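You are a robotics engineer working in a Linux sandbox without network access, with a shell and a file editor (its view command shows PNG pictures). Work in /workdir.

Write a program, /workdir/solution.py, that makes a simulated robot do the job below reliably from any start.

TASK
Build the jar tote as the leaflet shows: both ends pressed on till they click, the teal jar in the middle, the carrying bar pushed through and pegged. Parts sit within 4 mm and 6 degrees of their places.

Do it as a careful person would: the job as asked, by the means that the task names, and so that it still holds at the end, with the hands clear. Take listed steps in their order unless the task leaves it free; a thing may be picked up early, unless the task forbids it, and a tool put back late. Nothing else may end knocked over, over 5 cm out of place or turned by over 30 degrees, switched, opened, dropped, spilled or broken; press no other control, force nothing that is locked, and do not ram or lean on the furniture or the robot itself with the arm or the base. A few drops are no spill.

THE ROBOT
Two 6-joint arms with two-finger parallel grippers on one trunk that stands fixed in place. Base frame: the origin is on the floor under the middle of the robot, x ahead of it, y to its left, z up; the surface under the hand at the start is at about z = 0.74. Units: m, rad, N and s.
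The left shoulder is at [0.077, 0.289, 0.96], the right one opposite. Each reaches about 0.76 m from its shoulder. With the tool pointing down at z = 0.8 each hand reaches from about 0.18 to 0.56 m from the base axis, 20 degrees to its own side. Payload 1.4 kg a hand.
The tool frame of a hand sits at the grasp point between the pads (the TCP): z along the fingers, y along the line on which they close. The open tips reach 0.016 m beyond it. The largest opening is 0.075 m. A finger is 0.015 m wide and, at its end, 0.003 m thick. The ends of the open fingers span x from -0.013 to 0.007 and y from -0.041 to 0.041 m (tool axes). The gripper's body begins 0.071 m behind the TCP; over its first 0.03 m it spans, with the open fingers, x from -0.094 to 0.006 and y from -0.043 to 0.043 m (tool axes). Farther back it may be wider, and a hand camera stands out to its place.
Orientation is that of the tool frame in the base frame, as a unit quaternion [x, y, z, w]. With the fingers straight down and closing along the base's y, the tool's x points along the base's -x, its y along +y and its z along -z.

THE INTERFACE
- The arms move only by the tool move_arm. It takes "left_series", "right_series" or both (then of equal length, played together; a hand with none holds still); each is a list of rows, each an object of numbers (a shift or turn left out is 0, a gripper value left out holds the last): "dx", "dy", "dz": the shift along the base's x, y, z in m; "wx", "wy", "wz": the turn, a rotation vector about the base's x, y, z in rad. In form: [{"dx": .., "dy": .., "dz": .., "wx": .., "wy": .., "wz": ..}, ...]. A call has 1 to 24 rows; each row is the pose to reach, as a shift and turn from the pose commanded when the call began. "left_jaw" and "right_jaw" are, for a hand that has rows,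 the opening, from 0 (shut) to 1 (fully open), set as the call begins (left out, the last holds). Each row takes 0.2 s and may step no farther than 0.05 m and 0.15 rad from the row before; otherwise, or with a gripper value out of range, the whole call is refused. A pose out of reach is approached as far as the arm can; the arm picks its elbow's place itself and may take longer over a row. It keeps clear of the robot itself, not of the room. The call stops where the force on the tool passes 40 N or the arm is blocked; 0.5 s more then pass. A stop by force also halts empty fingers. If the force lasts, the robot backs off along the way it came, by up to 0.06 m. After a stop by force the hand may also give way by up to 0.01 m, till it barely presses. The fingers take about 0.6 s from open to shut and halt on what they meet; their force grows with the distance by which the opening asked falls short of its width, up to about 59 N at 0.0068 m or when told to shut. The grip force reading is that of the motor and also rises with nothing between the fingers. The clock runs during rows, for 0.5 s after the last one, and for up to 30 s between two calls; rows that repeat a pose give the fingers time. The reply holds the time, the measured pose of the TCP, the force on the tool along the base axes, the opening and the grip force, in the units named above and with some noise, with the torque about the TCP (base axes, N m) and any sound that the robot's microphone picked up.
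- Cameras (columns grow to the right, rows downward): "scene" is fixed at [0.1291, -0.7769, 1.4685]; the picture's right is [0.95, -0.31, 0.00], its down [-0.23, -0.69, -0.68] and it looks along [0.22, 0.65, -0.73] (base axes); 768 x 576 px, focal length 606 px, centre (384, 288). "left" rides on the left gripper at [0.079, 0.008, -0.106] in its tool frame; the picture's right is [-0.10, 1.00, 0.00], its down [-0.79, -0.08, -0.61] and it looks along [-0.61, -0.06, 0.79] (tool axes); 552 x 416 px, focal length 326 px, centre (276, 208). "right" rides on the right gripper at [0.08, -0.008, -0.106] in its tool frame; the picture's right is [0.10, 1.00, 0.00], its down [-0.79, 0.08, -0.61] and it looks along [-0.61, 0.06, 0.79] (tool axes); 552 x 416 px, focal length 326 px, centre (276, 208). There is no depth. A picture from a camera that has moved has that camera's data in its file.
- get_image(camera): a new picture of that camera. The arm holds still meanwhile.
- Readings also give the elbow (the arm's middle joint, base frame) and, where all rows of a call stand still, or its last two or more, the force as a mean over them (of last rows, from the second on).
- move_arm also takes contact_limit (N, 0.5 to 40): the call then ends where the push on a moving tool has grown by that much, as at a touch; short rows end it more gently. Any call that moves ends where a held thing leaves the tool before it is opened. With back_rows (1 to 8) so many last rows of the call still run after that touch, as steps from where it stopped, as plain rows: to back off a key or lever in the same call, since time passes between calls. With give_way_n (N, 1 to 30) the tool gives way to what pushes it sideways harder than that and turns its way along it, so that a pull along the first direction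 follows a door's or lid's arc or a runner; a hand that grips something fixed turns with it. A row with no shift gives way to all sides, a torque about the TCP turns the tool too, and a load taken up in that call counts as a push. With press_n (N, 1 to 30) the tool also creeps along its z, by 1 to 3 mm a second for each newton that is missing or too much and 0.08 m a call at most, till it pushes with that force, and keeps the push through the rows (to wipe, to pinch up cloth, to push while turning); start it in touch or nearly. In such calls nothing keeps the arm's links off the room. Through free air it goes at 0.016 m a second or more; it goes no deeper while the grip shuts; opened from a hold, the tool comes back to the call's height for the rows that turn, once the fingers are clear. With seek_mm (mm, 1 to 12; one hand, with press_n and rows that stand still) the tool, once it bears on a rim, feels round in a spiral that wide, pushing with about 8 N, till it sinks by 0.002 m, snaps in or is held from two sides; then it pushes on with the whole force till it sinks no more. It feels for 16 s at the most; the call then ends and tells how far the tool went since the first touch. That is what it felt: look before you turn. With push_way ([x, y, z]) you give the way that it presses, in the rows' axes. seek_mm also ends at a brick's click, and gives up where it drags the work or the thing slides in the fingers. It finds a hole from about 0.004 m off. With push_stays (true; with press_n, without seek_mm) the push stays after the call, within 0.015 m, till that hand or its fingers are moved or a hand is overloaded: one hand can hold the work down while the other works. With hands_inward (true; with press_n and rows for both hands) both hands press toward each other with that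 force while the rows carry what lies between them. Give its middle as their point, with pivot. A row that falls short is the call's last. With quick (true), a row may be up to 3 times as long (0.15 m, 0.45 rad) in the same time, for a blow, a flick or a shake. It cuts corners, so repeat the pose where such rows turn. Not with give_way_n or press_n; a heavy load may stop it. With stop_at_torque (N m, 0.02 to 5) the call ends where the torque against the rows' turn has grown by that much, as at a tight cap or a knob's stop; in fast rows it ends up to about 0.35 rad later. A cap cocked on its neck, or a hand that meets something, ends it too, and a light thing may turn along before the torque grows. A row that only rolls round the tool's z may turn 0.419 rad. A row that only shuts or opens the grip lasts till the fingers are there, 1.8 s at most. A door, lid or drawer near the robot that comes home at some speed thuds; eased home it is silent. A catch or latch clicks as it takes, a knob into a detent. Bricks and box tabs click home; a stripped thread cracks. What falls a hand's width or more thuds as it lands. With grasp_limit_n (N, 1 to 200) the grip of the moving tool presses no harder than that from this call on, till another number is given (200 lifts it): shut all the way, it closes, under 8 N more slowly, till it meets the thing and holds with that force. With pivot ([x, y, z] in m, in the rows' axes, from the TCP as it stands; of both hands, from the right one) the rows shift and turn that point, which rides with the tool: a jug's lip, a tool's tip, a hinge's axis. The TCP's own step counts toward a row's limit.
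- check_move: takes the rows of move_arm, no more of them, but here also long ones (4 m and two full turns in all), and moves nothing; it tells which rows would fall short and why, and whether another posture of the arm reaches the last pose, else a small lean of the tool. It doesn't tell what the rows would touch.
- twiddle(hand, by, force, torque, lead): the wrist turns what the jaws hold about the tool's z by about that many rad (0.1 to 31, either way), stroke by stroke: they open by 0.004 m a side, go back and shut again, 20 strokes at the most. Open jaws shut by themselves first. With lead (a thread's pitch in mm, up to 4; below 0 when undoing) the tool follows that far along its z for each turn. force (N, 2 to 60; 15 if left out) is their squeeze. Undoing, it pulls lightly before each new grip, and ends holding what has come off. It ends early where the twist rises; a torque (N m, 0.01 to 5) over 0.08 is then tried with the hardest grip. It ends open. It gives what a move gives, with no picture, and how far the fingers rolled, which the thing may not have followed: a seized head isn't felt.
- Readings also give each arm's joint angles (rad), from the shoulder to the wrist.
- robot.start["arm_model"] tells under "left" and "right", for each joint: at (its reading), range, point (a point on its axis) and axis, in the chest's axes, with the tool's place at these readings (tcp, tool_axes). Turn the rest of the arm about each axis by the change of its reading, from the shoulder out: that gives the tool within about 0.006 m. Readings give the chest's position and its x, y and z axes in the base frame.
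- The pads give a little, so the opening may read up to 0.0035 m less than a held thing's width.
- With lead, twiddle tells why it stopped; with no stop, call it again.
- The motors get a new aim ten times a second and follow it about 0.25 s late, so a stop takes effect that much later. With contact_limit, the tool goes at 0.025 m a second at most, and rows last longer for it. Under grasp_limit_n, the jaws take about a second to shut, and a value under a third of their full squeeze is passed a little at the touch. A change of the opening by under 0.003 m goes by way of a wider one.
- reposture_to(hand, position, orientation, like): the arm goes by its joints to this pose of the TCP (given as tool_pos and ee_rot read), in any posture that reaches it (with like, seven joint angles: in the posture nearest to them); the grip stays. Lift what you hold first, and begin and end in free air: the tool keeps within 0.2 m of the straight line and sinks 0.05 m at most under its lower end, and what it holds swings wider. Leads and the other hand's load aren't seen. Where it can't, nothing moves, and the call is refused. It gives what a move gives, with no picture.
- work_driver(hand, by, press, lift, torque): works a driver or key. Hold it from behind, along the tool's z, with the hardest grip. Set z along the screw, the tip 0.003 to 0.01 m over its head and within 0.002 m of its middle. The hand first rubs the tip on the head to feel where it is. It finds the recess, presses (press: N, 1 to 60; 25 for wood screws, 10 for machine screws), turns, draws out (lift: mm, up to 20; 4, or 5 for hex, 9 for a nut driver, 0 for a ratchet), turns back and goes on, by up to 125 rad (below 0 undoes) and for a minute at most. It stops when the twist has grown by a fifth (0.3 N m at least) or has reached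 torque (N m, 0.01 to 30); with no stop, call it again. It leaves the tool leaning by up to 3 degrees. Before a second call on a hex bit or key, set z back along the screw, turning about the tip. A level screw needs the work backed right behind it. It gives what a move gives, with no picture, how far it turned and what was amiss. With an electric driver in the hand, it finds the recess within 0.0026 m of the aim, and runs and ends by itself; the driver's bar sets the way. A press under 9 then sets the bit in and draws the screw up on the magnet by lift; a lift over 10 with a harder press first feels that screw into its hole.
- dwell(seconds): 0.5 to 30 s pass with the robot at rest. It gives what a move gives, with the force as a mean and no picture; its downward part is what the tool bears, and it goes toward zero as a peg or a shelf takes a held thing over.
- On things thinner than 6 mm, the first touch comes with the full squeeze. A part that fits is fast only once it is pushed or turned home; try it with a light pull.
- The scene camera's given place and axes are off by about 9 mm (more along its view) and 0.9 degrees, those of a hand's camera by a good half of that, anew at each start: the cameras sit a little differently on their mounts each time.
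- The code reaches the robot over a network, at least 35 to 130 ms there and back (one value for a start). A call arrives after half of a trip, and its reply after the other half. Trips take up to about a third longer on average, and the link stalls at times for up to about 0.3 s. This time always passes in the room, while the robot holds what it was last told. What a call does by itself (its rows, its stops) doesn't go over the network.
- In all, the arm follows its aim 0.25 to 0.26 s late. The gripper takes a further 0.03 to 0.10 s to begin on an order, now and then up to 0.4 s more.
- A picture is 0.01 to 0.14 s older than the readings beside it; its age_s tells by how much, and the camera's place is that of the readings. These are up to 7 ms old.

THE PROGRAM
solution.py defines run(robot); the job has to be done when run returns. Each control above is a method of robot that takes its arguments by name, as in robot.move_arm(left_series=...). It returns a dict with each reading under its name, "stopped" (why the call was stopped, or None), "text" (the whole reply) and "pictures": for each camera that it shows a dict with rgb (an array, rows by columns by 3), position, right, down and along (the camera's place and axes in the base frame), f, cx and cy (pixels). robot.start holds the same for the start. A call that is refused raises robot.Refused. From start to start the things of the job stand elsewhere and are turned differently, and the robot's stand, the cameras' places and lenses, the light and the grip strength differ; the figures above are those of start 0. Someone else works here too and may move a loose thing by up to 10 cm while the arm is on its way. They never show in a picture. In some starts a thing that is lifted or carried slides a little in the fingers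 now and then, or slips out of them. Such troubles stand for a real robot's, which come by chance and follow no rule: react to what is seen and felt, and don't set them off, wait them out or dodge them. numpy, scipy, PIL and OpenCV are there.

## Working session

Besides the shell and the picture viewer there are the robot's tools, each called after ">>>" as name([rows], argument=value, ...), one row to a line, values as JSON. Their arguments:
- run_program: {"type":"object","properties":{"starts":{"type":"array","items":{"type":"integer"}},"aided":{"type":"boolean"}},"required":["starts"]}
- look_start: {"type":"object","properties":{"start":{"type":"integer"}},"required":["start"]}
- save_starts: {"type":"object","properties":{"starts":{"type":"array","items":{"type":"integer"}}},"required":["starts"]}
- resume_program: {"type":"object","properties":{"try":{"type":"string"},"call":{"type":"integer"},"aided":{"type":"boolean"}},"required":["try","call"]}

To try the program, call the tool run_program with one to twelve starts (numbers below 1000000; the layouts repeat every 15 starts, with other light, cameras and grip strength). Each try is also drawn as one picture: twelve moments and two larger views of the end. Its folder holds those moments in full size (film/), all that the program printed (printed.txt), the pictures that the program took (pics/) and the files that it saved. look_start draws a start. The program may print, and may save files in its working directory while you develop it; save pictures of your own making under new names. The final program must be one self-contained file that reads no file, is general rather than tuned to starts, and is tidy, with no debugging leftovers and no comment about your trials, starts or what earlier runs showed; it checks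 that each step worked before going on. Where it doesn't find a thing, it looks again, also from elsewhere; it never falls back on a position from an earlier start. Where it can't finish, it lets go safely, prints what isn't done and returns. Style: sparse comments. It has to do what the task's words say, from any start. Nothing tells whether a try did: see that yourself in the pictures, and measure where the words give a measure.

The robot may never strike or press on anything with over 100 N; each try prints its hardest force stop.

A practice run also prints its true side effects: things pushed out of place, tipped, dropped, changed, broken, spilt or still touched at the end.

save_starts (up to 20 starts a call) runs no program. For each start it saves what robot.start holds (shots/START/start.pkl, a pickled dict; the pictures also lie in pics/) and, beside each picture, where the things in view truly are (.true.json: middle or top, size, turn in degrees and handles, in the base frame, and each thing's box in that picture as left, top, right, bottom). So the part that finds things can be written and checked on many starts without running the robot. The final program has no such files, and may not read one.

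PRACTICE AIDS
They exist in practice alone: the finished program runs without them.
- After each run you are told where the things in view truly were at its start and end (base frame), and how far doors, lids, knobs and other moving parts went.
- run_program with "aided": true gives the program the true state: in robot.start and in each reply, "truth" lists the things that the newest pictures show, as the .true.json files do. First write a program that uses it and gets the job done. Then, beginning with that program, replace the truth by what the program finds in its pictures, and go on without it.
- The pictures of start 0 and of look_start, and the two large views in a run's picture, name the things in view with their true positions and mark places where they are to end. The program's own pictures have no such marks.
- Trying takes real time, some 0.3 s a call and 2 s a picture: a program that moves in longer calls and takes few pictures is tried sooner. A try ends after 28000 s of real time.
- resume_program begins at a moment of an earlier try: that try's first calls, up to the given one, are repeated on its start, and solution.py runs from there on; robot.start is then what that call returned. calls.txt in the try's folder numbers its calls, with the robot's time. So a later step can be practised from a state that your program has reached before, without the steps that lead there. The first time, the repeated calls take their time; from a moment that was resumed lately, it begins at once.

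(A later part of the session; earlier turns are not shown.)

```bash
cd /workdir; cat src/i_skill.py
```

```text
# ---------------------------------------------------------------- taking and fitting

def unsure(spread, points, way):
    """The largest standard deviation that a spread of twists gives any of the points; along the way it counts less."""
    levers = (np.eye(3) - 0.7 * np.outer(way, way)) @ np.array([np.c_[np.eye(3), -skew(point)] for point in points])
    return np.sqrt(np.linalg.eigvalsh(levers @ spread @ levers.transpose(0, 2, 1)).max())


class Fitter:
    def __init__(self, world):
        self.world = world

    def glide(self, arm, goal, pace=0.012, **options):
        arm.drive(arm.straight(arm.pose(), goal, pace), **options)

    def settle(self, arm, goal, within=0.001):
        for _ in range(3):
            if norm(gap(arm.pose(), goal)[:3]) > within:
                self.glide(arm, goal)

    def confirm(self, arm, thing):
        before = inv(arm.pose()) @ thing.pose()
        if thing not in self.world.look(arm.camera, thing):
            thing.misses += 2
            raise Trouble(f"the {thing.kind} is not where it was")
        change = gap(before, inv(arm.pose()) @ thing.pose())
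        trace('confirm', change)
        if norm(carry(before, thing.shape.middle) - carry(inv(arm.pose()), thing.middle())) > 0.01:
            raise Trouble(f"the {thing.kind} has shifted")

    def clasp(self, arm, thing, grasp):
        world = self.world

        def tool(back=0.0, above=0.0):
            return shifted(thing.pose() @ grasp.take @ pose(-back * EZ), above * EZ)

        if world.other(arm).held is not thing:
            world.park(world.other(arm))
        world.go(arm, arm.solve(tool(BACK, ABOVE)), jaw=grasp.opening)
        self.confirm(arm, thing)
        self.glide(arm, tool(BACK))
        self.confirm(arm, thing)
        self.glide(arm, tool(), 0.006)
        self.settle(arm, tool(), 0.0015)
        trace('at grasp', gap(tool(), arm.pose()))
        arm.grip(0)
        trace('width', arm.opening)
        if abs(arm.opening + 0.001 - grasp.width) > 0.004:
            arm.grip(grasp.opening)
            self.glide(arm, tool(BACK))
            raise Trouble(f"the fingers missed the {thing.kind}")

    def pick(self, arm, thing, grasp):
        lift = 0.045 if thing.parent is None else 0.07
        self.clasp(arm, thing, grasp)
        self.seize(arm, thing, grasp)
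        if thing.site is None:
            self.glide(arm, shifted(arm.pose(), lift * EZ), 0.008, free=False)
        self.world.look(arm.camera, thing)

    def seize(self, arm, thing, grasp):
        """The fingers have shut on a thing, which centres and squares it between them."""
        belief = self.world.belief
        belief.attach(thing, arm)
        arm.held = thing
        expected = inv(grasp.hold)
        if grasp.tip:
            thing.place = expected
        frame = np.linalg.solve(thing.sway(), adjoint(arm.pose() @ pose(PAD)))
        belief.loosen(thing.slot, frame * doubt((0.5, 3, 4 if grasp.tip else 0.5), (4, 0.7, 4)))
        there = adjoint(pose(-PAD))
        information = there.T @ np.diag(np.array([0, 1, 0, 1, 0, 1]) / doubt(0.25, 0.5) ** 2) @ there
        belief.learn(thing, arm, expected, information)

    def release(self, arm, base):
        """Lets go, opening as wide as there is room for, and takes the hand clear."""
        world, thing = self.world, arm.held
        path = arm.straight(arm.pose(), shifted(arm.pose(), ABOVE * way_out(arm.pose())), 0.006)
        room = world.clearance(arm, path, arm.opening + 0.016, [thing]).min()
        arm.grip(arm.opening + np.clip(2 * room + 0.012, 0.007, 0.016))
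        arm.held = None
        world.belief.attach(thing, base)
        world.belief.loosen(thing.slot, doubt(1, 1))
        self.glide(arm, shifted(arm.pose(), ABOVE * way_out(arm.pose())), 0.006)

    def regrasp(self, arm, sites):
        """Lays the thing in a hand down, or passes it to the other, so that it can then go to one of the sites."""
        world, thing, hold = self.world, arm.held, inv(arm.held.place)
        places, costs = stopovers(world, thing, sites)
        costs = costs[:, None] + laying(world, arm, thing, hold, arm.opening, places)
        cost, *meeting = passing(world, arm, thing, hold, arm.opening, *onward(world, world.other(arm), thing, sites))
        trace('regrasp', cost, costs.min(initial=np.inf), len(places))
        if sites and cost < costs.min(initial=np.inf):
            return self.hand_over(arm, *meeting)
        if np.isinf(costs).all():
            raise Trouble(f"no free spot for the {thing.kind}")
        best, turn = np.unravel_index(costs.argmin(), costs.shape)
        self.set_down(arm, places[best] @ ALIKE[thing.kind][turn])

    def hand_over(self, giver, q, grasp, turn):
        world, thing, taker = self.world, giver.held, self.world.other(giver)
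        world.park(taker)
        world.go(giver, q)
        world.look(giver.camera, thing)
        thing.place = thing.place @ turn
        self.clasp(taker, thing, grasp)
        giver.grip(giver.opening + 0.016)
        giver.held = None
        self.seize(taker, thing, grasp)
        self.glide(giver, giver.pose() @ pose(-(BACK + ABOVE) * EZ), 0.008)
        world.park(giver)
        world.look(taker.camera, thing)

    def set_down(self, arm, place):
        world, thing = self.world, arm.held
        world.park(world.other(arm))
        world.go(arm, arm.solve(shifted(place, ABOVE * EZ) @ inv(thing.place)))
        world.look(arm.camera, thing)
        self.glide(arm, place @ inv(thing.place), 0.006, free=False)
        self.release(arm, None)
        world.belief.loosen(thing.slot, world.slack(thing) / 3)
        world.look(arm.camera, thing)

    def telling(self, camera, eye, thing, apart):
        """The information on a thing's twist about the base origin that a picture from eye would give."""
        shape, T, blockers = self.world.stage(thing, eye, self.world.robot_parts(camera, eye), apart)
        outline = camera.lens.outline(shape, T, blockers)
        if outline.rim.sum() < 20:
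            return np.zeros((6, 6))
        slopes = camera.lens.slopes(outline, T) @ adjoint(inv(eye))
        return slopes.T * camera.lens.trust(outline, T) @ slopes

    def watch(self, watcher, thing, base, points, way, sweep, nearest=0.1):
        """Takes a free hand's camera to where it best tells how a thing lies to a base, clear of the other's sweep."""
        world, rng = self.world, self.world.rng
        arm, count = world.other(watcher), 3000
        turn, rise, far, roll = rng.uniform((-np.pi, 0.1, 0.11, -2.5), (np.pi, 1.2, 0.33, 2.5), (count, 4)).T
        targets = rng.dirichlet(np.ones(len(points)), count) @ points
        eyes = targets + far[:, None] * np.c_[np.cos(turn) * np.cos(rise), np.sin(turn) * np.cos(rise), np.sin(rise)]
        q = watcher.solve(world.aimed(watcher, eyes, targets + rng.normal(size=(count, 3)) * 0.12 * far[:, None], roll))
        q = q[(watcher.room(q) > 0.08) & (cdist(eyes, points).min(1) > nearest)][:400]
        for joints in sweep:
            if len(q):
                q = q[world.clearance(watcher, q, watcher.opening, lofty=True, moved={arm: joints}) > 0.018]
        H = world.belief.sway(thing) - world.belief.sway(base)
        around = adjoint(pose(points.mean(0)))
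        spread = H @ world.belief.P @ H.T + (around * doubt(0.6, 0.2) ** 2) @ around.T
        loose = np.linalg.inv((around * doubt(3, 0.5) ** 2) @ around.T)
        scores = []
        for T in watcher.tool(q[:50]):
            held, fixed = (self.telling(watcher.camera, T @ watcher.camera.place, each, [thing]) for each in (thing, base))
            between = held @ np.linalg.solve(held + fixed + loose, fixed + loose)
            scores.append(unsure(np.linalg.solve(np.eye(6) + spread @ between, spread), points, way))
        trace('watch', len(q), np.sort(scores)[:4] / MM)
        for best in np.argsort(scores)[:3]:
            if world.route(watcher, q[best], watcher.opening) is not None:
                world.go(watcher, q[best])
                return watcher.camera
        return None

    def examine(self, watcher, part, *others):
        """Looks at a part of the tote, and at others that show, from where it is best seen."""
        floor, = self.world.all("floor")
        points = carry(part.pose(), part.shape.probes[:2])
        self.watch(watcher, part, floor, points, 0 * EZ, [self.world.other(watcher).joints()], 0.17)
        return part in self.world.look(watcher.camera, part, floor, *others)


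class Insertion:
    """Takes the thing in a hand to its site and into it."""

    def __init__(self, fitter, arm, site):
        self.fitter, self.world, self.arm, self.site, self.thing = fitter, fitter.world, arm, site, arm.held
        if self.thing.site is None:
            turn = inv(ALIKE[site.kind][placing(self.world, arm, site).argmin()])
        else:
            turn = straightening(site.kind, inv(site.pose()) @ self.thing.pose())
        self.thing.place = self.thing.place @ turn
        self.planned, self.watcher, self.seen = inv(self.thing.place), None, set()
        self.floor, = self.world.all("floor")
        self.gates = self.world.all("end") if site.kind == "bar" else []

    def tool(self, step):
        """Where the tool must be for the thing to be at a step of its way in."""
        spin = yaw_of((self.planned @ self.thing.place)[:3, 0]) if self.thing.kind in ROUND else 0
        return self.site.pose() @ step @ flat(0, 0, 0, spin) @ inv(self.thing.place)

    def aside(self):
        return norm(np.cross(self.site.miss(self.thing, self.site.ready), self.site.way)).max()

    def lag(self, step):
        return (self.site.miss(self.thing, step) @ self.site.way).max()

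    def doubt(self):
        base = self.site.base
        keys = carry(inv(base.pose()) @ self.thing.pose(), self.site.keys)
        return unsure(self.world.belief.spread(self.thing, base), keys, self.site.place[:3, :3] @ self.site.way)

    def rocked(self):
        """How far, at its hole, an end leans at the most."""
        return max((0.146 * abs(end.place[0, 2]) for end in self.gates), default=0)

    def tell(self, word, step):
        trace('  ', word, (self.site.miss(self.thing, step) / MM).round(1).tolist(), 'tilt', (rotvec((inv(self.site.pose() @ step) @ self.thing.pose())[:3, :3]) / DEG).round(1),
              'sd %.2f' % (self.doubt() / MM), [round(e.place[0, 2] * 146, 1) for e in self.gates] or '', 'F', np.round(self.arm.reply[self.arm.hand + '_force'], 1))

    def look(self, camera=None):
        camera = camera or self.watcher or self.arm.camera
        self.seen.update(self.world.look(camera, self.thing, self.site.base, *self.gates))

    def run(self):
        arm, site, glide = self.arm, self.site, self.fitter.glide
        if self.thing.site is None:
            self.world.go(arm, arm.solve(self.tool(site.hover)))
        self.look(arm.camera)
        self.tell('hover', site.hover)
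        self.check()
        glide(arm, self.tool(site.backed(0.009)))
        for attempt in range(6):
            self.look()
            self.post_watcher(attempt)
            self.tell('high', site.backed(0.009))
            self.line_up()
            if self.enter():
                return self.let_go()
            glide(arm, self.tool(site.backed(0.009)), 0.004, free=False)
            self.unsettle()
            self.look(arm.camera)
        raise Trouble(f"the {site.name} does not go in")

    def check(self):
        for thing in (self.thing, self.site.base, self.floor):
            if thing.misses > 1:
                raise Trouble(f"the {thing.kind} is not where it was")

    def post_watcher(self, failures):
        """While it is unsure how the thing lies to its site, the other hand looks from new sides."""
        site, last = self.site, self.site.stages[-1][-1]
        for views in range(3):
            unseen = any(thing.misses or thing not in self.seen for thing in (self.thing, site.base))
            if unseen or self.doubt() > 0.85 * site.play * (1 + views / 5) or (failures % 2 and not views):
                sweep = self.arm.solve(np.array([self.tool(site.hover), self.tool(last), 
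                                                 shifted(self.tool(last), ABOVE * way_out(self.tool(last)))]))
                self.watcher = self.fitter.watch(self.world.other(self.arm), self.thing, site.base, carry(site.pose() @ site.ready, site.keys),
                                                 site.pose()[:3, :3] @ site.way, sweep) or self.watcher
                self.look()
                self.tell('view', site.backed(0.009))
        self.check()
        if not self.seen >= {self.thing, site.base}:
            raise Trouble(f"the {site.name} cannot be seen going in")

    def line_up(self):
        arm, site = self.arm, self.site
        for stroke in range(6):
            if stroke:
                self.fitter.glide(arm, self.tool(site.backed(0.005)), 0.004)
            self.fitter.glide(arm, self.tool(site.ready), 0.003)
            self.tell('near', site.ready)
            if self.aside() < site.play * (1 + stroke / 4):
                self.look()
                self.tell('seen', site.ready)
                if self.aside() < site.play * (1 + stroke / 4):
                    return

    def enter(self):
        """Feeds the thing in, stage by stage; False if it is held up on the way."""
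        arm, last = self.arm, self.site.ready
        arm.heard = ""
        for stage in self.site.stages:
            steps, last = [last] + stage, stage[-1]
            path = [arm.straight(self.tool(a), self.tool(b), max(0.002, norm(gap(a, b)[:3]) / 10)) for a, b in zip(steps, stage)]
            arm.drive(np.concatenate(path), free=False)
            self.tell('in', last)
            if self.site.kind == "end":
                return self.press()
            self.unsettle(gap(steps[0], last)[:3])
            self.look()
            self.tell('seen', last)
            if self.lag(last) > 0.0042 or self.rocked() > 0.0045 or self.site.base.misses or self.thing.misses:
                return False
        return True

    def press(self):
        goal = self.tool(np.eye(4))
        point, last = carry(goal, PAD), 0
        for force in (4, 8, 12, 16):
            pushes = np.outer(np.linspace(last, force, 4)[1:], np.r_[-EZ, np.cross(point, -EZ)])
            self.arm.drive(np.repeat(self.arm.solve(goal)[None], 3, 0), pushes, free=False)
            self.tell('press %d' % force, np.eye(4))
            last = force
            if "snap" in self.arm.heard:
                return True
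        return False

    def unsettle(self, stroke=np.zeros(3)):
        """A touch may have shifted the floor, mostly along the stroke, and the bar that lies loose in it."""
        along = self.site.pose()[:3, :3] @ stroke * (1, 1, 0)
        along = np.r_[unit(along) * min(0.4 * norm(along), 0.004), 0, 0, 0]
        self.world.belief.loosen(self.floor.slot, np.c_[np.diag(doubt((1, 1, 0), (0, 0, 0.4))), along])
        for end in self.gates:
            self.world.belief.loosen(end.slot, self.world.slack(end) / 4)
        if self.site.base is not self.floor:
            self.world.belief.loosen(self.site.base.slot, doubt((1.5, 0.4, 0.2), (0.5, 0.05, 0.1)))

    def let_go(self):
        """Leaves the part in its seat, and sees that it stays there."""
        world, arm, thing = self.world, self.arm, self.thing
        self.fitter.glide(arm, arm.pose(), free=False)
        self.fitter.release(arm, self.floor)
        world.seat(thing, self.site)
        self.unsettle()
        self.seen.clear()
        for camera in filter(None, (arm.camera, self.watcher)):
            self.look(camera)
        for watcher in (arm, world.other(arm)):
            if thing.misses or thing not in self.seen or not (thing.kind == "bar" or self.site.holds(thing, 2.5 * MM)):
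                self.seen.add(self.fitter.examine(watcher, thing, *self.gates) and thing)
        trace('left', self.site.offset(thing), thing.misses, thing in self.seen)
        if thing.misses > 1:
            world.forget(thing)
            raise Trouble(f"the {thing.kind} did not stay in its place")
        if thing.kind != "bar" and not self.site.holds(thing):
            thing.site = None
            raise Trouble(f"the {thing.kind} does not sit well")
```

```bash
cd /workdir; cat src/j_job.py; cat dev/footer.py; cat dev/x_main.py; cat dev/harness.py
```

```text
# ---------------------------------------------------------------- the job

class Job:
    def __init__(self, robot):
        self.world = World(robot)
        self.scout, self.fitter = Scout(self.world), Fitter(self.world)
        self.setbacks = self.tries_held = self.known = 0
        self.nearest, self.prepared = self.world.arms[1], False

    def steps(self):
        """The leaflet's steps from where the bar has got to; of the sites in one step any may come first."""
        world = self.world
        floor, = world.all("floor")
        left = np.sign(floor.place[1, 0])
        steps = [[end_site(floor, side)] for side in (-left, left)]
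        steps += [[slat_site(floor, side, level) for side in (-1, 1)] for level in (0, 1)]
        steps += [[jar_site(floor, side)] for side in (left, 0, -left)]
        bar, = [bar for bar in world.all("bar") if bar.site] or [None]
        pegs = [peg for peg in world.all("peg") if peg.site]
        if bar is None:
            return steps + [[bar_site(floor, turn, 0) for turn in (0, np.pi)]]
        if bar.site.name != "bar":
            return steps + [[bar_site(floor, yaw_of(bar.site.place[:3, 0]), 1)]]
        if bar.parent is not floor or not bar.site.holds(bar, (3.5 if pegs[1:] else 2.2) * MM):
            return steps + [[bar_site(floor, np.pi * any(peg.place[0, 3] > 0 for peg in pegs), 2)]]
        return steps + [[peg_site(bar, side)] for side in (left, -left)]

    def open_steps(self):
        goals = np.array([part.site.goal[:3, 3] for part in self.world.things if part.site and part.kind != "bar"] + [EZ])
        steps = [[site for site in step if norm(goals - site.goal[:3, 3]).min() > MM] for step in self.steps()]
        return [step for step in steps if step]

    def options(self, site, things):
        """The cheapest way for each hand to bring each of the things to a site; setbacks vary the choice."""
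        world, grasps, found = self.world, GRASPS[site.kind], []
        own = np.array([grasp.cost for grasp in grasps]) + world.rng.uniform(0, self.setbacks, len(grasps))
        for arm in world.arms:
            put = leaving(world, arm, site, np.array([grasp.hold for grasp in grasps]),
                          np.array([grasp.width for grasp in grasps]), [thing for thing in things if thing.parent])
            for thing in things:
                if thing.site:
                    thing.place = thing.place @ straightening(site.kind, inv(site.pose()) @ thing.pose())
                costs = own[:, None] + taking(world, arm, thing, thing.pose(), grasps)
                costs += put if thing.site else put.min(1, keepdims=True)
                best, turn = np.unravel_index(costs.argmin(), costs.shape)
                found.append((costs.min(), arm, thing, grasps[best], ALIKE[site.kind][turn]))
        return found

    def detours(self, sites, thing):
        """Ways to take a thing so that it can be laid down in a better place, or passed to the other hand."""
        world, grasps, found = self.world, GRASPS[thing.kind], []
        places, rests = stopovers(world, thing, sites)
        places, rests = places[np.argsort(rests)[:25]], np.sort(rests)[:25]
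        for arm in world.arms:
            costs = taking(world, arm, thing, thing.pose(), grasps) + [[grasp.cost / 2] for grasp in grasps]
            costs += world.rng.uniform(0, 0.5 + self.setbacks, (len(grasps), 1))
            others, own = onward(world, world.other(arm), thing, sites)
            able = np.argsort(costs.min(1))[:min(np.isfinite(costs.min(1)).sum(), 40)]
            meetings = [costs[i].min() + (own[:, None] + crowding(thing, grasps[i].hold, grasps[i].width, others)).min() for i in able]
            for i, rank in zip(able, np.argsort(np.argsort(meetings))):
                hold, width = grasps[i].hold, grasps[i].width
                cost = (rests[:, None] + laying(world, arm, thing, hold, width, places)).min(initial=30)
                if rank < 4:
                    cost = min(cost, passing(world, arm, thing, hold, width, others, own)[0])
                found.append((costs[i].min() + cost + 3, arm, thing, grasps[i], ALIKE[thing.kind][costs[i].argmin()]))
        return found

    def astray(self, thing):
        """Whether a part lies askew, or in the tote."""
        floor, = self.world.all("floor")
        level = abs(thing.pose()[2, :3]).max() > 0.998 and lowest(thing.shape, thing.pose()) < TABLE + 0.01
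        inside = (abs(carry(inv(floor.pose()) @ thing.pose(), thing.shape.probes)[:, :2]) < (0.13, 0.055)).all(1).any()
        return inside or not level

    def fetch(self, sites):
        """Takes a part for one of the sites in hand, first of all one that is astray."""
        kind = sites[0].kind
        things = [thing for thing in self.world.all(kind) if thing.site is None or kind == "bar"]
        if not things:
            self.scout.search(self.world.arms[1], 3)
            raise Trouble(f"no {kind} was in sight")
        things = list(filter(self.astray, things)) or things
        plans = [plan for site in sites for plan in self.options(site, things)]
        if min(plan[0] for plan in plans) > 9 and not things[0].site:
            plans += [plan for thing in things for plan in self.detours(sites, thing)]
        cost, arm, thing, grasp, turn = min(plans, key=lambda plan: plan[0])
        trace('plan', sites[0].name, cost, arm.hand, carry(grasp.hold, PAD) / MM, grasp.hold[:3, 2], 'tip', grasp.tip)
        if np.isinf(cost):
            raise Trouble(f"no hand can take the {kind}")
        thing.place = thing.place @ turn
        self.tries_held = 0
        self.fitter.pick(arm, thing, grasp)
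        trace('hold', gap(inv(grasp.hold), thing.place))

    def fill(self, sites):
        arm, = [arm for arm in self.world.arms if arm.held] or [None]
        if arm is None:
            return self.fetch(sites)
        loose = arm.held.site is None
        self.tries_held += 1
        if loose and (self.tries_held > 4 or arm.held.kind != sites[0].kind):
            return self.fitter.regrasp(arm, [])
        costs = [placing(self.world, arm, site).min() for site in sites]
        if loose and (self.tries_held > 3 or np.isinf(min(costs))):
            return self.fitter.regrasp(arm, sites)
        Insertion(self.fitter, arm, sites[np.argmin(costs)]).run()
        self.setbacks = 0

    def take_stock(self):
        """Looks for what has left a hand or its place."""
        world = self.world
        lost = [thing for thing in world.things if thing.parent is None and thing.misses > 1]
        lost = lost or [thing for thing in world.things if thing.parent in world.things and thing.misses > 3]
        for arm in world.arms:
            if arm.held and arm.opening < 0.004:
                thing, arm.held = arm.held, None
                world.belief.attach(thing, thing.site and thing.site.base)
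                world.belief.loosen(thing.slot, world.slack(thing))
                lost += [] if thing.site else [thing]
        for thing in lost:
            trace('lost', thing.kind, thing.middle())
            self.nearest = world.arms[int(thing.middle()[1] < 0)]
            world.lose(thing)
        if lost or len(world.things) < self.known or not world.all("floor"):
            self.known = len(world.things) + len(lost)
            self.scout.search(self.nearest, 3)
        self.known = len(world.things)
        if not world.all("floor"):
            raise Trouble("the floor is not in sight")

    def inspect(self):
        """Looks the finished tote over from both sides."""
        world = self.world
        for arm in world.arms:
            world.park(world.other(arm))
            self.fitter.examine(arm, *world.all("bar"), *world.all("end"), *world.all("peg"))
        trace('final', *[part.site.offset(part) for part in world.things if part.site])

    def advance(self):
        """Does the next thing that is to be done; True once nothing is left."""
        if not self.prepared:
            self.prepare()
        self.take_stock()
        steps = self.open_steps()
        if steps:
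            self.fill(steps[0])
            return False
        self.inspect()
        return not self.open_steps()

    def prepare(self):
        for arm in self.world.arms:
            self.world.see_fingers(arm, View(self.world.robot.start["pictures"][arm.hand], arm.camera.table))
        self.scout.survey()
        if self.scout.lacking():
            self.scout.search(self.world.arms[1], 2)
        self.prepared = True

    def work(self):
        """Goes on till the tote is built or setbacks pile up, and then takes both hands clear."""
        for _ in range(90):
            try:
                if self.advance():
                    break
            except Trouble as trouble:
                print(f"Setback: {trouble}.")
                self.setbacks += 1
                if self.setbacks > 8:
                    break
        for arm in 2 * self.world.arms:
            try:
                self.withdraw(arm)
            except Trouble as trouble:
                print(f"Setback: {trouble}.")

    def withdraw(self, arm):
        if arm.held and arm.held.site:
            insertion = Insertion(self.fitter, arm, arm.held.site)
            self.fitter.glide(arm, insertion.tool(np.eye(4)), 0.005, free=False)
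            insertion.let_go()
        elif arm.held:
            self.fitter.regrasp(arm, [])
        self.world.park(arm)

    def undone(self):
        if not self.world.all("floor"):
            return ["floor"]
        names = [site.name for step in self.open_steps() for site in step[:2 if step[0].kind == "slat" else 1]]
        names += ["peg"] * 2 * any("bar" in name for name in names)
        return names + [part.site.name for part in self.world.things
                        if part.site and part.kind != "bar" and not part.site.holds(part, 4 * MM)]
def run(robot):
    job = Job(robot)
    job.work()
    undone = job.undone()
    print("Not done: " + ", ".join(undone) if undone else "The tote is built.")
import sys; sys.path.insert(0,'/workdir/dev')
import harness
from harness import *
import resource,traceback
PLAN={105:('slat','peg'),107:('end','jar'),110:('teal jar','bar'),113:('slat','jar'),118:('peg','bar'),112:('end','slat')}
def run(robot):
    bot,J=begin(robot); st=int(os.getcwd().split('start')[-1])
    if J is None:
        J=Job(bot); J.drops=list(PLAN.get(st,())); J.prepare(); w=J.world; say('lacking',J.scout.lacking(),w.wall,w.leaflet); checkpoint(J,w)
    w=J.world; troubles=0
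    def drop(t):
        if t.kind in getattr(J,'drops',()) and (t.kind not in ('slat','jar','end') or sum(x.site is not None for x in w.all(t.kind))>=st%2+(t.kind=='slat')): J.drops.remove(t.kind); return True
    harness.DROP=drop
    for n in range(STEPS):
        try:
            if J.advance(): break
        except Trouble as e:
            say('TROUBLE',e); J.setbacks+=1; troubles+=1
            if troubles>=LIMIT: break
        except Exception: say('CRASH',traceback.format_exc()); break
        checkpoint(J,w,n)
    for arm in w.arms:
        try: J.withdraw(arm)
        except Trouble as e: say('TROUBLE',e)
    say('UNDONE',J.undone(),'troubles',troubles,'MB',resource.getrusage(0).ru_maxrss//1000)
LIMIT=8; STEPS=70
"development wrapper: counts calls, logs looks, writes checkpoints"
import core,pickle,time,os,numpy as np
from core import *
np.set_printoptions(precision=2,suppress=True,linewidth=200)
U6=np.repeat([MM,DEG],3)
class Bot:
    def __init__(s,r): s.r=r; s.start=r.start; s.Refused=r.Refused; s.n=0; s.last=r.start; s.t=r.start.get('time',0)
    def __getstate__(s): return dict(n=s.n)
    def __setstate__(s,d): s.__dict__.update(d)
    def __getattr__(s,name):
        if name.startswith('_'): raise AttributeError(name)
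        def call(**a):
            r=getattr(s.r,name)(**a); s.n+=1; s.last=r; s.t=r.get('time',s.t)
            if name!='get_image':
                extra=[l for l in r.get('text','').split('\n') if l.split(':')[0] not in r and l.strip() and 'joints allow' not in l]
                new={k:r[k] for k in r if not k.startswith(('left','right','chest')) and k not in ('time','stopped','text','truth','pictures')}
                if r.get('stopped') or extra or new: say('   >>',r.get('stopped') or '',r.get('heard') or new,extra or '')
            return r
        return call
B=None; LOG=None
def say(*a):
    out=[]
    for x in a:
        if isinstance(x,np.ndarray) and x.shape==(6,): x=np.round(x/U6,1)
        if isinstance(x,float): x='%.4g'%x
        out.append(str(x))
    if out[0] in ('TROUBLE','UNDONE','CRASH'): print(B.n,*[o[:90] if out[0]!='CRASH' else o for o in out],flush=True)
    with open('live.txt','a') as f: print('[%d t%.0f c%.0f]'%(B.n,B.t,time.process_time()),*out,file=f)
core.trace=say
_check=World.check
def check(w,view,camera,things,focus=()):
    e0=inv(camera.pose()); before={t:e0@t.pose() for t in w.things}; m={t:t.misses for t in w.things}
    seen=_check(w,view,camera,things,focus); e=camera.pose()
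    p=B.last['pictures'][camera.name]
    pickle.dump(dict(n=B.n,cam=camera.name,jpg=cv2.imencode('.png',p['rgb'],[cv2.IMWRITE_PNG_COMPRESSION,1])[1],f=p['f'],cx=p['cx'],cy=p['cy'],eye=e,truth=B.last.get('truth'),
        things=[(t.kind,before.get(t),inv(e)@t.pose(),'+' if t in seen else '-' if t.misses>m[t] else '?' if t in things else ' ',t in focus) for t in w.things],
        arms=[(a.opening,inv(e)@a.pose()) for a in w.arms],balls=w.robot_parts(camera,e)[1]),LOG); LOG.flush()
    if focus and len(focus)<5: say('look',camera.name,' '.join(t.kind[:3]+('+' if t in seen else '-' if t.misses>m[t] else '?')+'*'*(t in focus)+('%.2f/%.1f/%d'%t.score if getattr(t,'score',None) else '') for t in things if t in focus or getattr(t,'score',None)))
    for t in things: t.score=None
    return seen
World.check=check
_drive=Arm.drive
def drive(a,path,push=None,free=True,jaw=None):
    r0=a.read.copy(); aim0=a.aim.copy(); q0=a.joints().copy(); tr=a.trail.copy(); ok=_drive(a,path,push,free,jaw)
    with open('drives.pkl','ab') as f: pickle.dump(dict(n=B.n,h=a.hand,q0=q0,r0=r0,aim0=aim0,path=path,push=push,free=free,ok=ok,aim=a.aim,read=a.read,q=a.joints(),held=a.held and a.held.kind,trail=tr,F=a.reply[a.hand+'_force']),f)
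    return ok
Arm.drive=drive
DROP=None
_go=World.go
def go(w,arm,goal,jaw=None):
    if arm.held and DROP and DROP(arm.held):
        way=w.route(arm,goal,arm.opening)
        if way is not None:
            path=np.concatenate([arm.line(a,b,last=0.008) for a,b in zip(way[:-1],way[1:])]); k=int(np.random.default_rng(B.n).integers(3,min(len(path),26)))
            arm.drive(path[:k]); say('DROP',arm.held.kind,k,len(path),arm.held.middle()); arm.grip(arm.opening+.012); arm.grip(0); raise Trouble('dev drop')
    return _go(w,arm,goal,jaw)
World.go=go
def truth_of(kind):
    key={'slat':'slat','end':'tote end','bar':'bar','jar':'jar','teal jar':'jar','peg':'turned'}.get(kind,kind)
    return [t for t in B.last.get('truth') or [] if key in t['name']]
def begin(robot):
    "returns the saved state when resumed"
    global B,LOG
    LOG=open('looks.pkl','wb')
    if robot.start.get('time',1)>0:
        bot,state=pickle.load(open(open('/workdir/dev/resume.txt').read().strip(),'rb')); n=bot.n; bot.__init__(robot); bot.n=n; B=bot; mend(state)
        return B,state
    B=Bot(robot); return B,None
class P(pickle.Pickler):
    def reducer_override(s,o):
        if isinstance(o,Shape):
            for k,v in SHAPES.items():
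                if v is o: return shape_of,(k,)
        return NotImplemented
def shape_of(k): return SHAPES[k]
def checkpoint(state,w,label=''):
    for a in w.arms: a.reply={k:v for k,v in a.reply.items() if k!='pictures'}
    with open('ck%d.pkl'%B.n,'wb') as f: P(f).dump((B,state))
    say('== checkpoint',label)
def mend(J):
    w=J.world; J.prepared=True
    if not hasattr(w,'green'): w.green=J.scout.green
    for a in w.arms:
        if not hasattr(a,'shunned'): a.shunned=[]
def load(run,n):
    J=pickle.load(open('/workdir/runs/%s/ck%d.pkl'%(run,n),'rb'))[1]; mend(J); return J
```

```bash
cd /workdir/runs; grep -n "plan peg" 029_start12/live.txt | head; awk '/plan peg/{f=1} f' 029_start12/live.txt | cut -c1-220 | head -120
```

```text
357:[384 t755 c102] plan peg 1.914 right [ 0.  0. 45.] [ 0.64  0.   -0.77] tip 0
407:[434 t860 c108] plan peg 2.635 right [ 0.  0. 45.] [ 0.87  0.   -0.5 ] tip 0
415:[449 t895 c111] plan peg 2.553 right [ 0.  0. 45.] [ 0.77  0.   -0.64] tip 0
537:[565 t1111 c136] plan peg 2.324 right [ 0.  0. 45.] [ 0.77  0.   -0.64] tip 0
666:[685 t1334 c161] plan peg 1.336 left [ 0.  0. 45.] [ 0.34  0.   -0.94] tip 0
[384 t755 c102] plan peg 1.914 right [ 0.  0. 45.] [ 0.64  0.   -0.77] tip 0
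[389 t773 c103] look right peg+*0.78/0.5/85 blo+0.84/0.8/159 peg+0.82/0.5/37
[389 t773 c103] confirm [-0.7  0.2  0.4  0.1 -0.1  0.1]
[391 t776 c103] look right peg+*0.77/0.4/90 blo+0.86/0.8/136 peg+0.85/0.4/20
[391 t776 c103] confirm [-0.3  0.8 -0.4 -0.1  0.1  0.1]
[395 t782 c103] at grasp [ 0.6  0.  -0.3 -0.1 -0.2 -0.1]
[396 t784 c103] width 0.0124
[398 t787 c103] look right peg+*0.80/0.3/68 blo+0.83/0.8/175 peg+0.81/0.5/43
[398 t787 c103] hold [ 0.1 -0.1  1.7  0.2 -0.2 -0.1]
[398 t787 c103] == checkpoint 22
[401 t797 c103] look right flo+1.02/0.9/67 bar?* peg+*0.99/0.6/68
[401 t797 c103]    hover [[0.8, -0.1, -1.5]] tilt [-0.3 -0.9  0. ] sd 0.54  F [-1.4 -3.8 -1. ]
[403 t799 c104] look right flo+0.99/0.9/95 bar?* peg+*0.98/0.6/67
[403 t799 c104] watch 62 [0.35 0.36 0.37 0.38]
[406 t808 c104]    wide peg 0.45 44 -> 0.75 28 [ 13.  -21.9  23.3  18.6  18.7   9.9]
[406 t808 c104] look left flo+0.88/0.6/411 bar+*0.94/0.7/51 peg+*0.75/0.8/28
[406 t808 c104]    view [[27.3, -3.0, -23.4]] tilt [ -0.3 -28.1  -1.1] sd 1.16  F [3.1 2.8 0.8]
[406 t808 c105] watch 92 [0.51 0.54 0.6  0.61]
[409 t815 c105] look left flo+0.91/0.6/503 bar+*0.89/0.7/67 peg-*0.51/0.3/45
[409 t815 c105]    view [[27.1, -3.0, -23.2]] tilt [ -0.3 -28.   -1.1] sd 1.16  F [3.1 2.8 0.8]
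[409 t815 c105] watch 100 [0.48 0.56 0.59 0.61]
[411 t818 c106] look left flo+0.97/0.8/110 bar+*0.87/0.8/78 peg-*0.27/0.5/73
[411 t818 c106]    view [[27.0, -3.0, -22.9]] tilt [ -0.8 -27.9  -1. ] sd 1.15  F [3.1 2.8 0.8]
[411 t818 c106] TROUBLE the peg is not where it was
[411 t818 c106] == checkpoint 23
[414 t824 c106]    wide peg 0.21 111 -> 0.90 69 [ -4.5  13.8  24.  -25.5  -4.8  -4.9]
[414 t824 c106] look right bar?* peg+*0.90/0.8/69
[414 t824 c106]    hover [[-21.0, -6.4, 30.8]] tilt [-6.4 23.9 -0.4] sd 1.39  F [ 0.3 -0.1  1.5]
[417 t831 c106] look right flo+1.00/0.9/94 bar?* peg+*0.94/0.8/64
[417 t831 c107] watch 68 [0.38 0.42 0.42 0.43]
[419 t836 c107]    wide peg 0.29 68 -> 0.98 57 [-3.2 -6.6 -1.9 -2.7 -0.3  0.7]
[419 t836 c107] look left flo+0.92/0.5/492 bar+*0.95/0.8/66 peg+*0.98/0.7/57
[419 t836 c107]    view [[4.9, 1.9, 3.3]] tilt [-0.2  3.1 -2.2] sd 0.50  F [-2.8 -4.1 -1.1]
[419 t836 c107]    high [[4.9, 1.9, 3.3]] tilt [-0.2  3.1 -2.2] sd 0.50  F [-2.8 -4.1 -1.1]
[420 t840 c107]    near [[-0.1, -0.4, 0.1]] tilt [-0.2 -0.2 -3.2] sd 0.94  F [-3.1 -3.7 -2.1]
[421 t840 c107] look left flo+0.92/0.5/500 bar+*0.95/0.9/69 peg+*0.97/0.7/46
[421 t840 c107]    seen [[-1.3, -0.2, 0.5]] tilt [-0.5  0.1 -3.1] sd 0.62  F [-3.1 -3.7 -2.1]
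[423 t843 c107]    near [[0.3, 0.2, 0.4]] tilt [ 0.3  0.1 -2.6] sd 0.75  F [-2.2 -2.1  0.8]
[424 t843 c107] look left flo+0.93/0.5/493 bar+*0.95/0.9/70 peg+*0.94/0.7/46
[424 t843 c107]    seen [[0.3, 0.5, -0.3]] tilt [-0.   0.2 -2.5] sd 0.61  F [-2.2 -2.1  0.8]
[426 t851 c107]    in [[-0.8, 0.4, 0.2]] tilt [ 0.   0.2 -2.6] sd 0.77  F [ 0.2 -1.5 -0.3]
[427 t851 c107] look left flo+0.92/0.5/497 bar+*0.95/0.9/67 peg+*0.92/0.7/32
[427 t851 c107]    seen [[0.4, 0.6, 0.2]] tilt [-0.3  0.2 -2.7] sd 0.65  F [ 0.2 -1.5 -0.3]
[428 t854 c107]    in [[0.1, 0.2, -1.3]] tilt [ 0.3 -0.  -2.8] sd 0.85  F [0.9 1.9 2.8]
[429 t854 c108] look left flo+0.92/0.5/477 bar+*0.96/0.8/57 sta+0.98/0.6/184 peg+*0.90/0.5/14
[429 t854 c108]    seen [[0.1, 0.1, -1.1]] tilt [ 0.2  0.  -2.7] sd 0.76  F [0.9 1.9 2.8]
[433 t860 c108] look right flo+1.02/0.9/100 bar?* sta+1.03/0.8/43 peg+*1.00/0.9/39
[434 t860 c108] look left flo+0.93/0.5/490 bar+*1.00/0.9/60 sta+0.98/0.7/181 peg+*0.98/0.9/37
[434 t860 c108] left [-0.3 -0.4 -0.5 -0.5  0.9  0. ] 0 True
[434 t860 c108] == checkpoint 24
[434 t860 c108] plan peg 2.635 right [ 0.  0. 45.] [ 0.87  0.   -0.5 ] tip 0
[439 t876 c109] look right blo+1.00/0.8/70 peg+*0.87/0.5/76
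[439 t876 c109] confirm [0.5 0.7 0.8 0.1 0.  0.1]
[441 t880 c109] look right blo+0.90/0.9/169 peg-*0.68/0.3/52
[441 t880 c109] TROUBLE the peg is not where it was
[441 t880 c109] == checkpoint 25
[441 t880 c109] lost peg [ 0.29 -0.41  0.77]
[448 t895 c111] found peg [ 0.29 -0.42  0.76] [0.01 0.   1.  ] 0.89 0.59 39 0.99
[449 t895 c111] plan peg 2.553 right [ 0.  0. 45.] [ 0.77  0.   -0.64] tip 0
[452 t902 c112] look right blo+0.99/0.9/69 peg+*0.89/0.5/84
[452 t902 c112] confirm [-1.   0.1  0.1  0.2 -0.6 -0.2]
[454 t905 c112] look right blo+0.95/0.9/170 peg+*0.81/0.4/70
[454 t905 c112] confirm [-0.5 -0.2  0.4  0.1 -0.1 -0.1]
[455 t909 c112] at grasp [ 0.1  0.6  0.   0.  -0.1  0.1]
[456 t911 c112] width 0.0125
[458 t915 c112] look right blo+1.04/0.5/33 peg+*0.87/0.3/73
[458 t915 c112] hold [-0.9  0.5 -0.  -0.2  1.   0.4]
[458 t915 c112] == checkpoint 26
[461 t923 c112] look right flo+0.87/0.8/204 bar+*1.00/0.7/44 peg+*0.98/0.7/72
[461 t923 c112]    hover [[-0.9, -1.7, 0.1]] tilt [-0.1 -0.5  0.1] sd 0.42  F [-0.4  0.5 -1.7]
[463 t925 c112] look right flo+0.93/0.9/189 bar+*0.99/0.7/48 peg+*1.00/0.7/72
[463 t925 c112]    high [[-1.5, 0.9, 0.8]] tilt [0.3 0.1 0.1] sd 0.37  F [0.1 1.5 1.3]
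[464 t928 c112]    near [[0.2, -0.9, -0.2]] tilt [ 0.2  0.2 -0. ] sd 0.49  F [1.1 1.3 1.7]
[466 t931 c112]    near [[-0.0, 0.6, 0.9]] tilt [ 0.1  0.  -0.1] sd 0.61  F [ 0.2 -0.3  1.8]
[467 t931 c113] look right flo+0.94/0.9/193 bar+*0.96/0.8/65 peg+*0.98/0.7/72
[467 t931 c113]    seen [[-1.7, 1.3, 0.7]] tilt [ 0.5  0.2 -0.2] sd 0.35  F [ 0.2 -0.3  1.8]
[469 t934 c113]    near [[-0.3, 0.1, 0.7]] tilt [0.2 0.  0.1] sd 0.48  F [0.2 0.8 1.1]
[470 t934 c113] look right flo+0.94/0.9/193 bar+*0.97/0.8/67 peg+*0.97/0.7/72
[470 t934 c113]    seen [[-1.8, 0.7, 0.6]] tilt [0.4 0.2 0.1] sd 0.32  F [0.2 0.8 1.1]
[472 t938 c113]    near [[-0.2, 0.4, 1.0]] tilt [ 0.1  0.  -0.1] sd 0.50  F [ 0.3 -1.5  2.1]
[473 t938 c113] look right flo+0.93/0.9/193 bar+*0.97/0.8/66 peg+*0.97/0.7/72
[473 t938 c113]    seen [[-1.7, 1.1, 0.7]] tilt [ 0.2  0.  -0.1] sd 0.31  F [ 0.3 -1.5  2.1]
[475 t942 c113]    near [[-0.4, 0.8, 1.1]] tilt [ 0.1  0.1 -0.1] sd 0.49  F [1.8 0.2 1.8]
[476 t942 c113] look right flo+0.93/0.9/192 bar+*0.98/0.8/64 peg+*0.98/0.7/72
[476 t942 c113]    seen [[-1.8, 1.1, 0.6]] tilt [ 0.1  0.2 -0.1] sd 0.30  F [1.8 0.2 1.8]
[478 t945 c113]    near [[0.2, -0.2, 0.1]] tilt [ 0.   0.1 -0.1] sd 0.47  F [0.  0.5 1.2]
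[479 t945 c114] look right flo+0.93/0.9/191 bar+*0.97/0.7/64 peg+*1.00/0.7/72
[479 t945 c114]    seen [[-1.0, 0.4, -0.0]] tilt [ 0.1  0.2 -0. ] sd 0.30  F [0.  0.5 1.2]
[481 t952 c114]    in [[-2.0, 1.0, 2.4]] tilt [ 0.2  0.6 -0.2] sd 0.49  F [3.8 0.3 2.8]
[482 t952 c114] look right flo+0.94/0.9/196 bar+*0.86/0.7/65 peg+*1.00/0.7/61
[482 t952 c114]    seen [[-3.9, 0.5, 2.8]] tilt [ 0.5  0.6 -0.2] sd 0.60  F [3.8 0.3 2.8]
[483 t956 c114]    in [[-7.6, 1.2, 15.9]] tilt [0.3 2.2 0.5] sd 0.68  F [-3.3 -3.8 10.2]
[484 t956 c114] look right flo+0.90/0.9/203 bar+*0.93/0.8/63 peg+*0.98/0.7/35
[484 t956 c114]    seen [[-5.0, 0.7, 16.3]] tilt [0.  2.3 0.3] sd 0.65  F [-3.3 -3.8 10.2]
[486 t960 c115] look right flo+0.93/0.9/197 bar+*0.98/0.7/45 peg+*0.98/0.7/72
[487 t960 c115] look right flo+0.92/0.9/196 bar+*0.99/0.7/45 peg+*0.99/0.7/72
[487 t960 c116] watch 98 [0.46 0.46 0.47 0.48]
[490 t970 c116]    wide peg 0.55 36 -> 0.92 35 [ 3.  -0.4 -0.5 -0.3  1.  -0.1]
[490 t970 c116] look left flo+0.87/0.6/612 bar+*0.86/0.8/106 peg+*0.92/0.6/35
[490 t970 c116]    view [[2.4, 1.1, 1.3]] tilt [ 0.3 -1.3 -0.1] sd 0.63  F [ 0.5 -0.1 -1.8]
[490 t970 c116]    high [[2.4, 1.1, 1.3]] tilt [ 0.3 -1.3 -0.1] sd 0.63  F [ 0.5 -0.1 -1.8]
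[491 t973 c116]    near [[0.4, -0.9, -0.4]] tilt [-0.3 -0.4  0. ] sd 0.73  F [-0.4 -0.8  0.8]
[493 t976 c116]    near [[0.6, 0.3, -1.1]] tilt [ 0.1 -0.2 -0.2] sd 0.78  F [0.7 0.  1.8]
[494 t976 c116] look left flo+0.87/0.6/610 bar+*0.84/0.8/103 peg+*0.96/0.6/25
[494 t976 c116]    seen [[-0.3, 0.4, -1.2]] tilt [ 0.1 -0.5 -0.1] sd 0.63  F [0.7 0.  1.8]
[496 t983 c116]    in [[-0.8, -0.1, 4.5]] tilt [-0.1  0.6 -0.1] sd 0.68  F [ 0.5 -2.7  3.5]
[497 t983 c116] look left flo+0.87/0.6/605 bar+*0.89/0.8/99 peg+*0.98/0.7/19
[497 t983 c116]    seen [[-0.6, -0.1, 4.5]] tilt [-0.2  0.7 -0.1] sd 0.68  F [ 0.5 -2.7  3.5]
[499 t986 c117] look right flo+0.93/0.9/177 bar+*0.98/0.8/44 peg+*0.98/0.7/75
[500 t986 c117] look left flo+0.88/0.6/612 bar+*0.88/0.8/100 peg+*0.94/0.6/33
[500 t986 c117]    high [[-0.6, 0.6, -2.3]] tilt [ 0.2  0.4 -0.2] sd 0.31  F [ 0.1 -0.5 -1.8]
[501 t989 c117]    near [[0.4, 0.2, -1.1]] tilt [ 0.4 -0.1 -0.3] sd 0.42  F [ 1.2 -0.1  1.7]
[502 t989 c117] look left flo+0.87/0.6/605 bar+*0.87/0.8/98 peg+*0.94/0.7/21
[502 t989 c117]    seen [[0.0, 0.4, -1.0]] tilt [ 0.3 -0.1 -0.3] sd 0.34  F [ 1.2 -0.1  1.7]
[504 t996 c117]    in [[-0.6, 0.6, 5.8]] tilt [-0.4  0.7 -0.2] sd 0.45  F [ 0.6 -1.5  3.4]
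[505 t996 c117] look left flo+0.87/0.6/601 bar+*0.91/0.8/97 peg+*0.95/0.7/22
[505 t996 c117]    seen [[-0.5, 0.6, 6.0]] tilt [-0.4  0.7 -0.2] sd 0.50  F [ 0.6 -1.5  3.4]
[507 t999 c118] look right flo+0.90/0.9/178 bar+*0.99/0.8/46 peg+*0.98/0.7/75
[508 t999 c118] look left flo+0.88/0.6/604 bar+*0.91/0.8/100 peg+*0.96/0.6/30
[508 t999 c119] watch 90 [0.39 0.43 0.47 0.47]
```

```bash
cd /workdir/dev; cat looks.py; cat t_p.py; cat t_c.py; cat drv.py; cat env.sh
```

```text
"looks.py run size n1 n2 ... : overlays of logged looks; n:x,y,half crops"
from dv import *
import sys,glob
def load_looks(run):
    f=open(f'/workdir/runs/{run}/looks.pkl','rb'); L={}
    while True:
        try: r=pickle.load(f); L[r['n']]=r
        except Exception: return L
def pic(r): return dict(rgb=cv2.imdecode(r['jpg'],1),f=r['f'],cx=r['cx'],cy=r['cy'])
def blockers(r,i): return ([(SHAPES[t[0]],t[2],.0007) for j,t in enumerate(r['things']) if j!=i]+[(s,T,.001) for o,T in r['arms'] for s in (fingers(round(o/MM)),PALM)],r['balls'])
def render(r,s=2,plain=False,before=False):
    p=pic(r); v=Lens(p); col={'+':(0,255,255),'-':(0,0,255),'?':(255,0,255),' ':(255,255,0)}
    items=[] if plain else [(SHAPES[t[0]],t[1] if before else t[2],blockers(r,i),col[t[3]]) for i,t in enumerate(r['things'])]
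    return draw(p['rgb'],v,items,s,r['cam']!='scene')
if __name__=='__main__':
    L=load_looks(sys.argv[1]); size=int(sys.argv[2]); ims=[]
    for a in sys.argv[3:] or [str(n) for n in L]:
        plain='p' in a; before='b' in a; a=a.replace('p','').replace('b',''); n=int(a.split(':')[0]); r=L[n]
        if ':' in a:
            x,y,h=map(float,a.split(':')[1].split(',')); s=max(2,int(size/(2*h*552))); im=render(r,s,plain,before); H,W=im.shape[:2]
            im=cv2.getRectSubPix(im,(int(2*h*W),int(1.5*h*W)),(x*W,y*H))
        else: im=render(r,1 if size<500 else 2,plain,before)
        im=cv2.resize(im,(size,size*3//4),interpolation=cv2.INTER_AREA).copy(); cv2.putText(im,f"{n} {r['cam']}",(4,14),0,.45,(0,255,255),1); ims.append(im)
    k=max(1,min(len(ims),1700//size))
    while len(ims)%k: ims.append(ims[0]*0)
    cv2.imwrite('/workdir/dev/m1.png',np.vstack([np.hstack(ims[i:i+k]) for i in range(0,len(ims),k)]))
from dv import *
import sys,harness
from drv import drives
run,ck,n=sys.argv[1],sys.argv[2],int(sys.argv[3])
B,J=pickle.load(open(f'/workdir/runs/{run}/ck{ck}.pkl','rb')); w=J.world
for d in drives(run):
    arm=w.arms[d['h']=='right']
    if d['n']==n:
        print(d['h'],'other',w.other(arm).joints(),'aim0',d['aim0'],'read0',d['r0'],'read',d['read'])
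        for q,T in zip(d['path'],arm.tool(d['path'])): print(q,(T[:3,3]*1e3).round(),'room %.2f'%arm.room(q),'clear %.0f'%(1e3*w.clearance(arm,q[None],arm.opening)[0]))
    elif int(ck)<d['n']<n: arm.read=d['read']; arm.now=None
from dv import *
import sys
def looks(run):
    f=open('/workdir/runs/%s/looks.pkl'%run,'rb')
    while True:
        try: yield pickle.load(f)
        except EOFError: return
if __name__=='__main__':
  for run in sys.argv[1:]:
    print('==',run); last=None
    for L in looks(run):
        th=L['things']; fl=[t for t in th if t[0]=='floor']; bar=[t for t in th if t[0]=='bar']
        if not fl or not bar: continue
        F=fl[0][2]; b=inv(F)@bar[0][2]
        if abs(b[0,3])>.012 or b[2,3]<.15: continue
        Fw=L['eye']@F; tr={}
        for t in L['truth'] or []: tr.setdefault(t['name'],[]).append(t)
        def loc(n):
            if 'tote floor' not in tr: return []
            f=tr['tote floor'][0]; d=Fw[:3,0]
            return [round(float((np.array(t['centre'])-f['centre'])@d*1e3),1) for k in tr if n in k for t in tr[k] if t['centre'][2]>.82 and abs(np.cross(np.array(t['centre'])-f['centre'],d)[2])<.01]
        pegs=[round((inv(F)@t[2])[0,3]*1e3,1) for t in th if t[0]=='peg' and (inv(F)@t[2])[2,3]>.1 and abs((inv(F)@t[2])[1,3])<.01]
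        print(L['n'],L['cam'][0],bar[0][3],'bar %.1f'%(b[0,3]*1e3),'true',loc('bar'),'pegs',pegs,'true',loc('peg'),'ends',[round(carry(inv(F)@t[2],(0,0,.146))[0]*1e3,1) for t in th if t[0]=='end'])
from dv import *
import sys
def drives(run):
    f=open(f'/workdir/runs/{run}/drives.pkl','rb'); D=[]
    while True:
        try: D.append(pickle.load(f))
        except Exception: return D
if __name__=='__main__':
  for d in drives(sys.argv[1]):
    if int(sys.argv[2])<=d['n']<=int(sys.argv[3]):
        print(d['n'],d['h'][0],len(d['path']),'q',d['q'],'step',np.round((d['path'][-1]-d['q0'])*1e3).astype(int),'miss',np.round((d['path'][-1]-d['q'])*1e3).astype(int),'aim-read',np.round((d['aim']-d['read'])*1e3).astype(int),'tr',np.round(d['trail'].T*1e3).astype(int).tolist(),d['F'])
export OMP_NUM_THREADS=1 OPENBLAS_NUM_THREADS=1 MALLOC_MMAP_THRESHOLD_=1000000000 MALLOC_TRIM_THRESHOLD_=2000000000
export PYTHONPATH=/workdir/dev:$PYTHONPATH
```

```bash
cd /workdir/dev; . ./env.sh; python looks.py 029_start12 550 403 406b 406 441 441b 470 473 482 494
```

```text
(no output)
```

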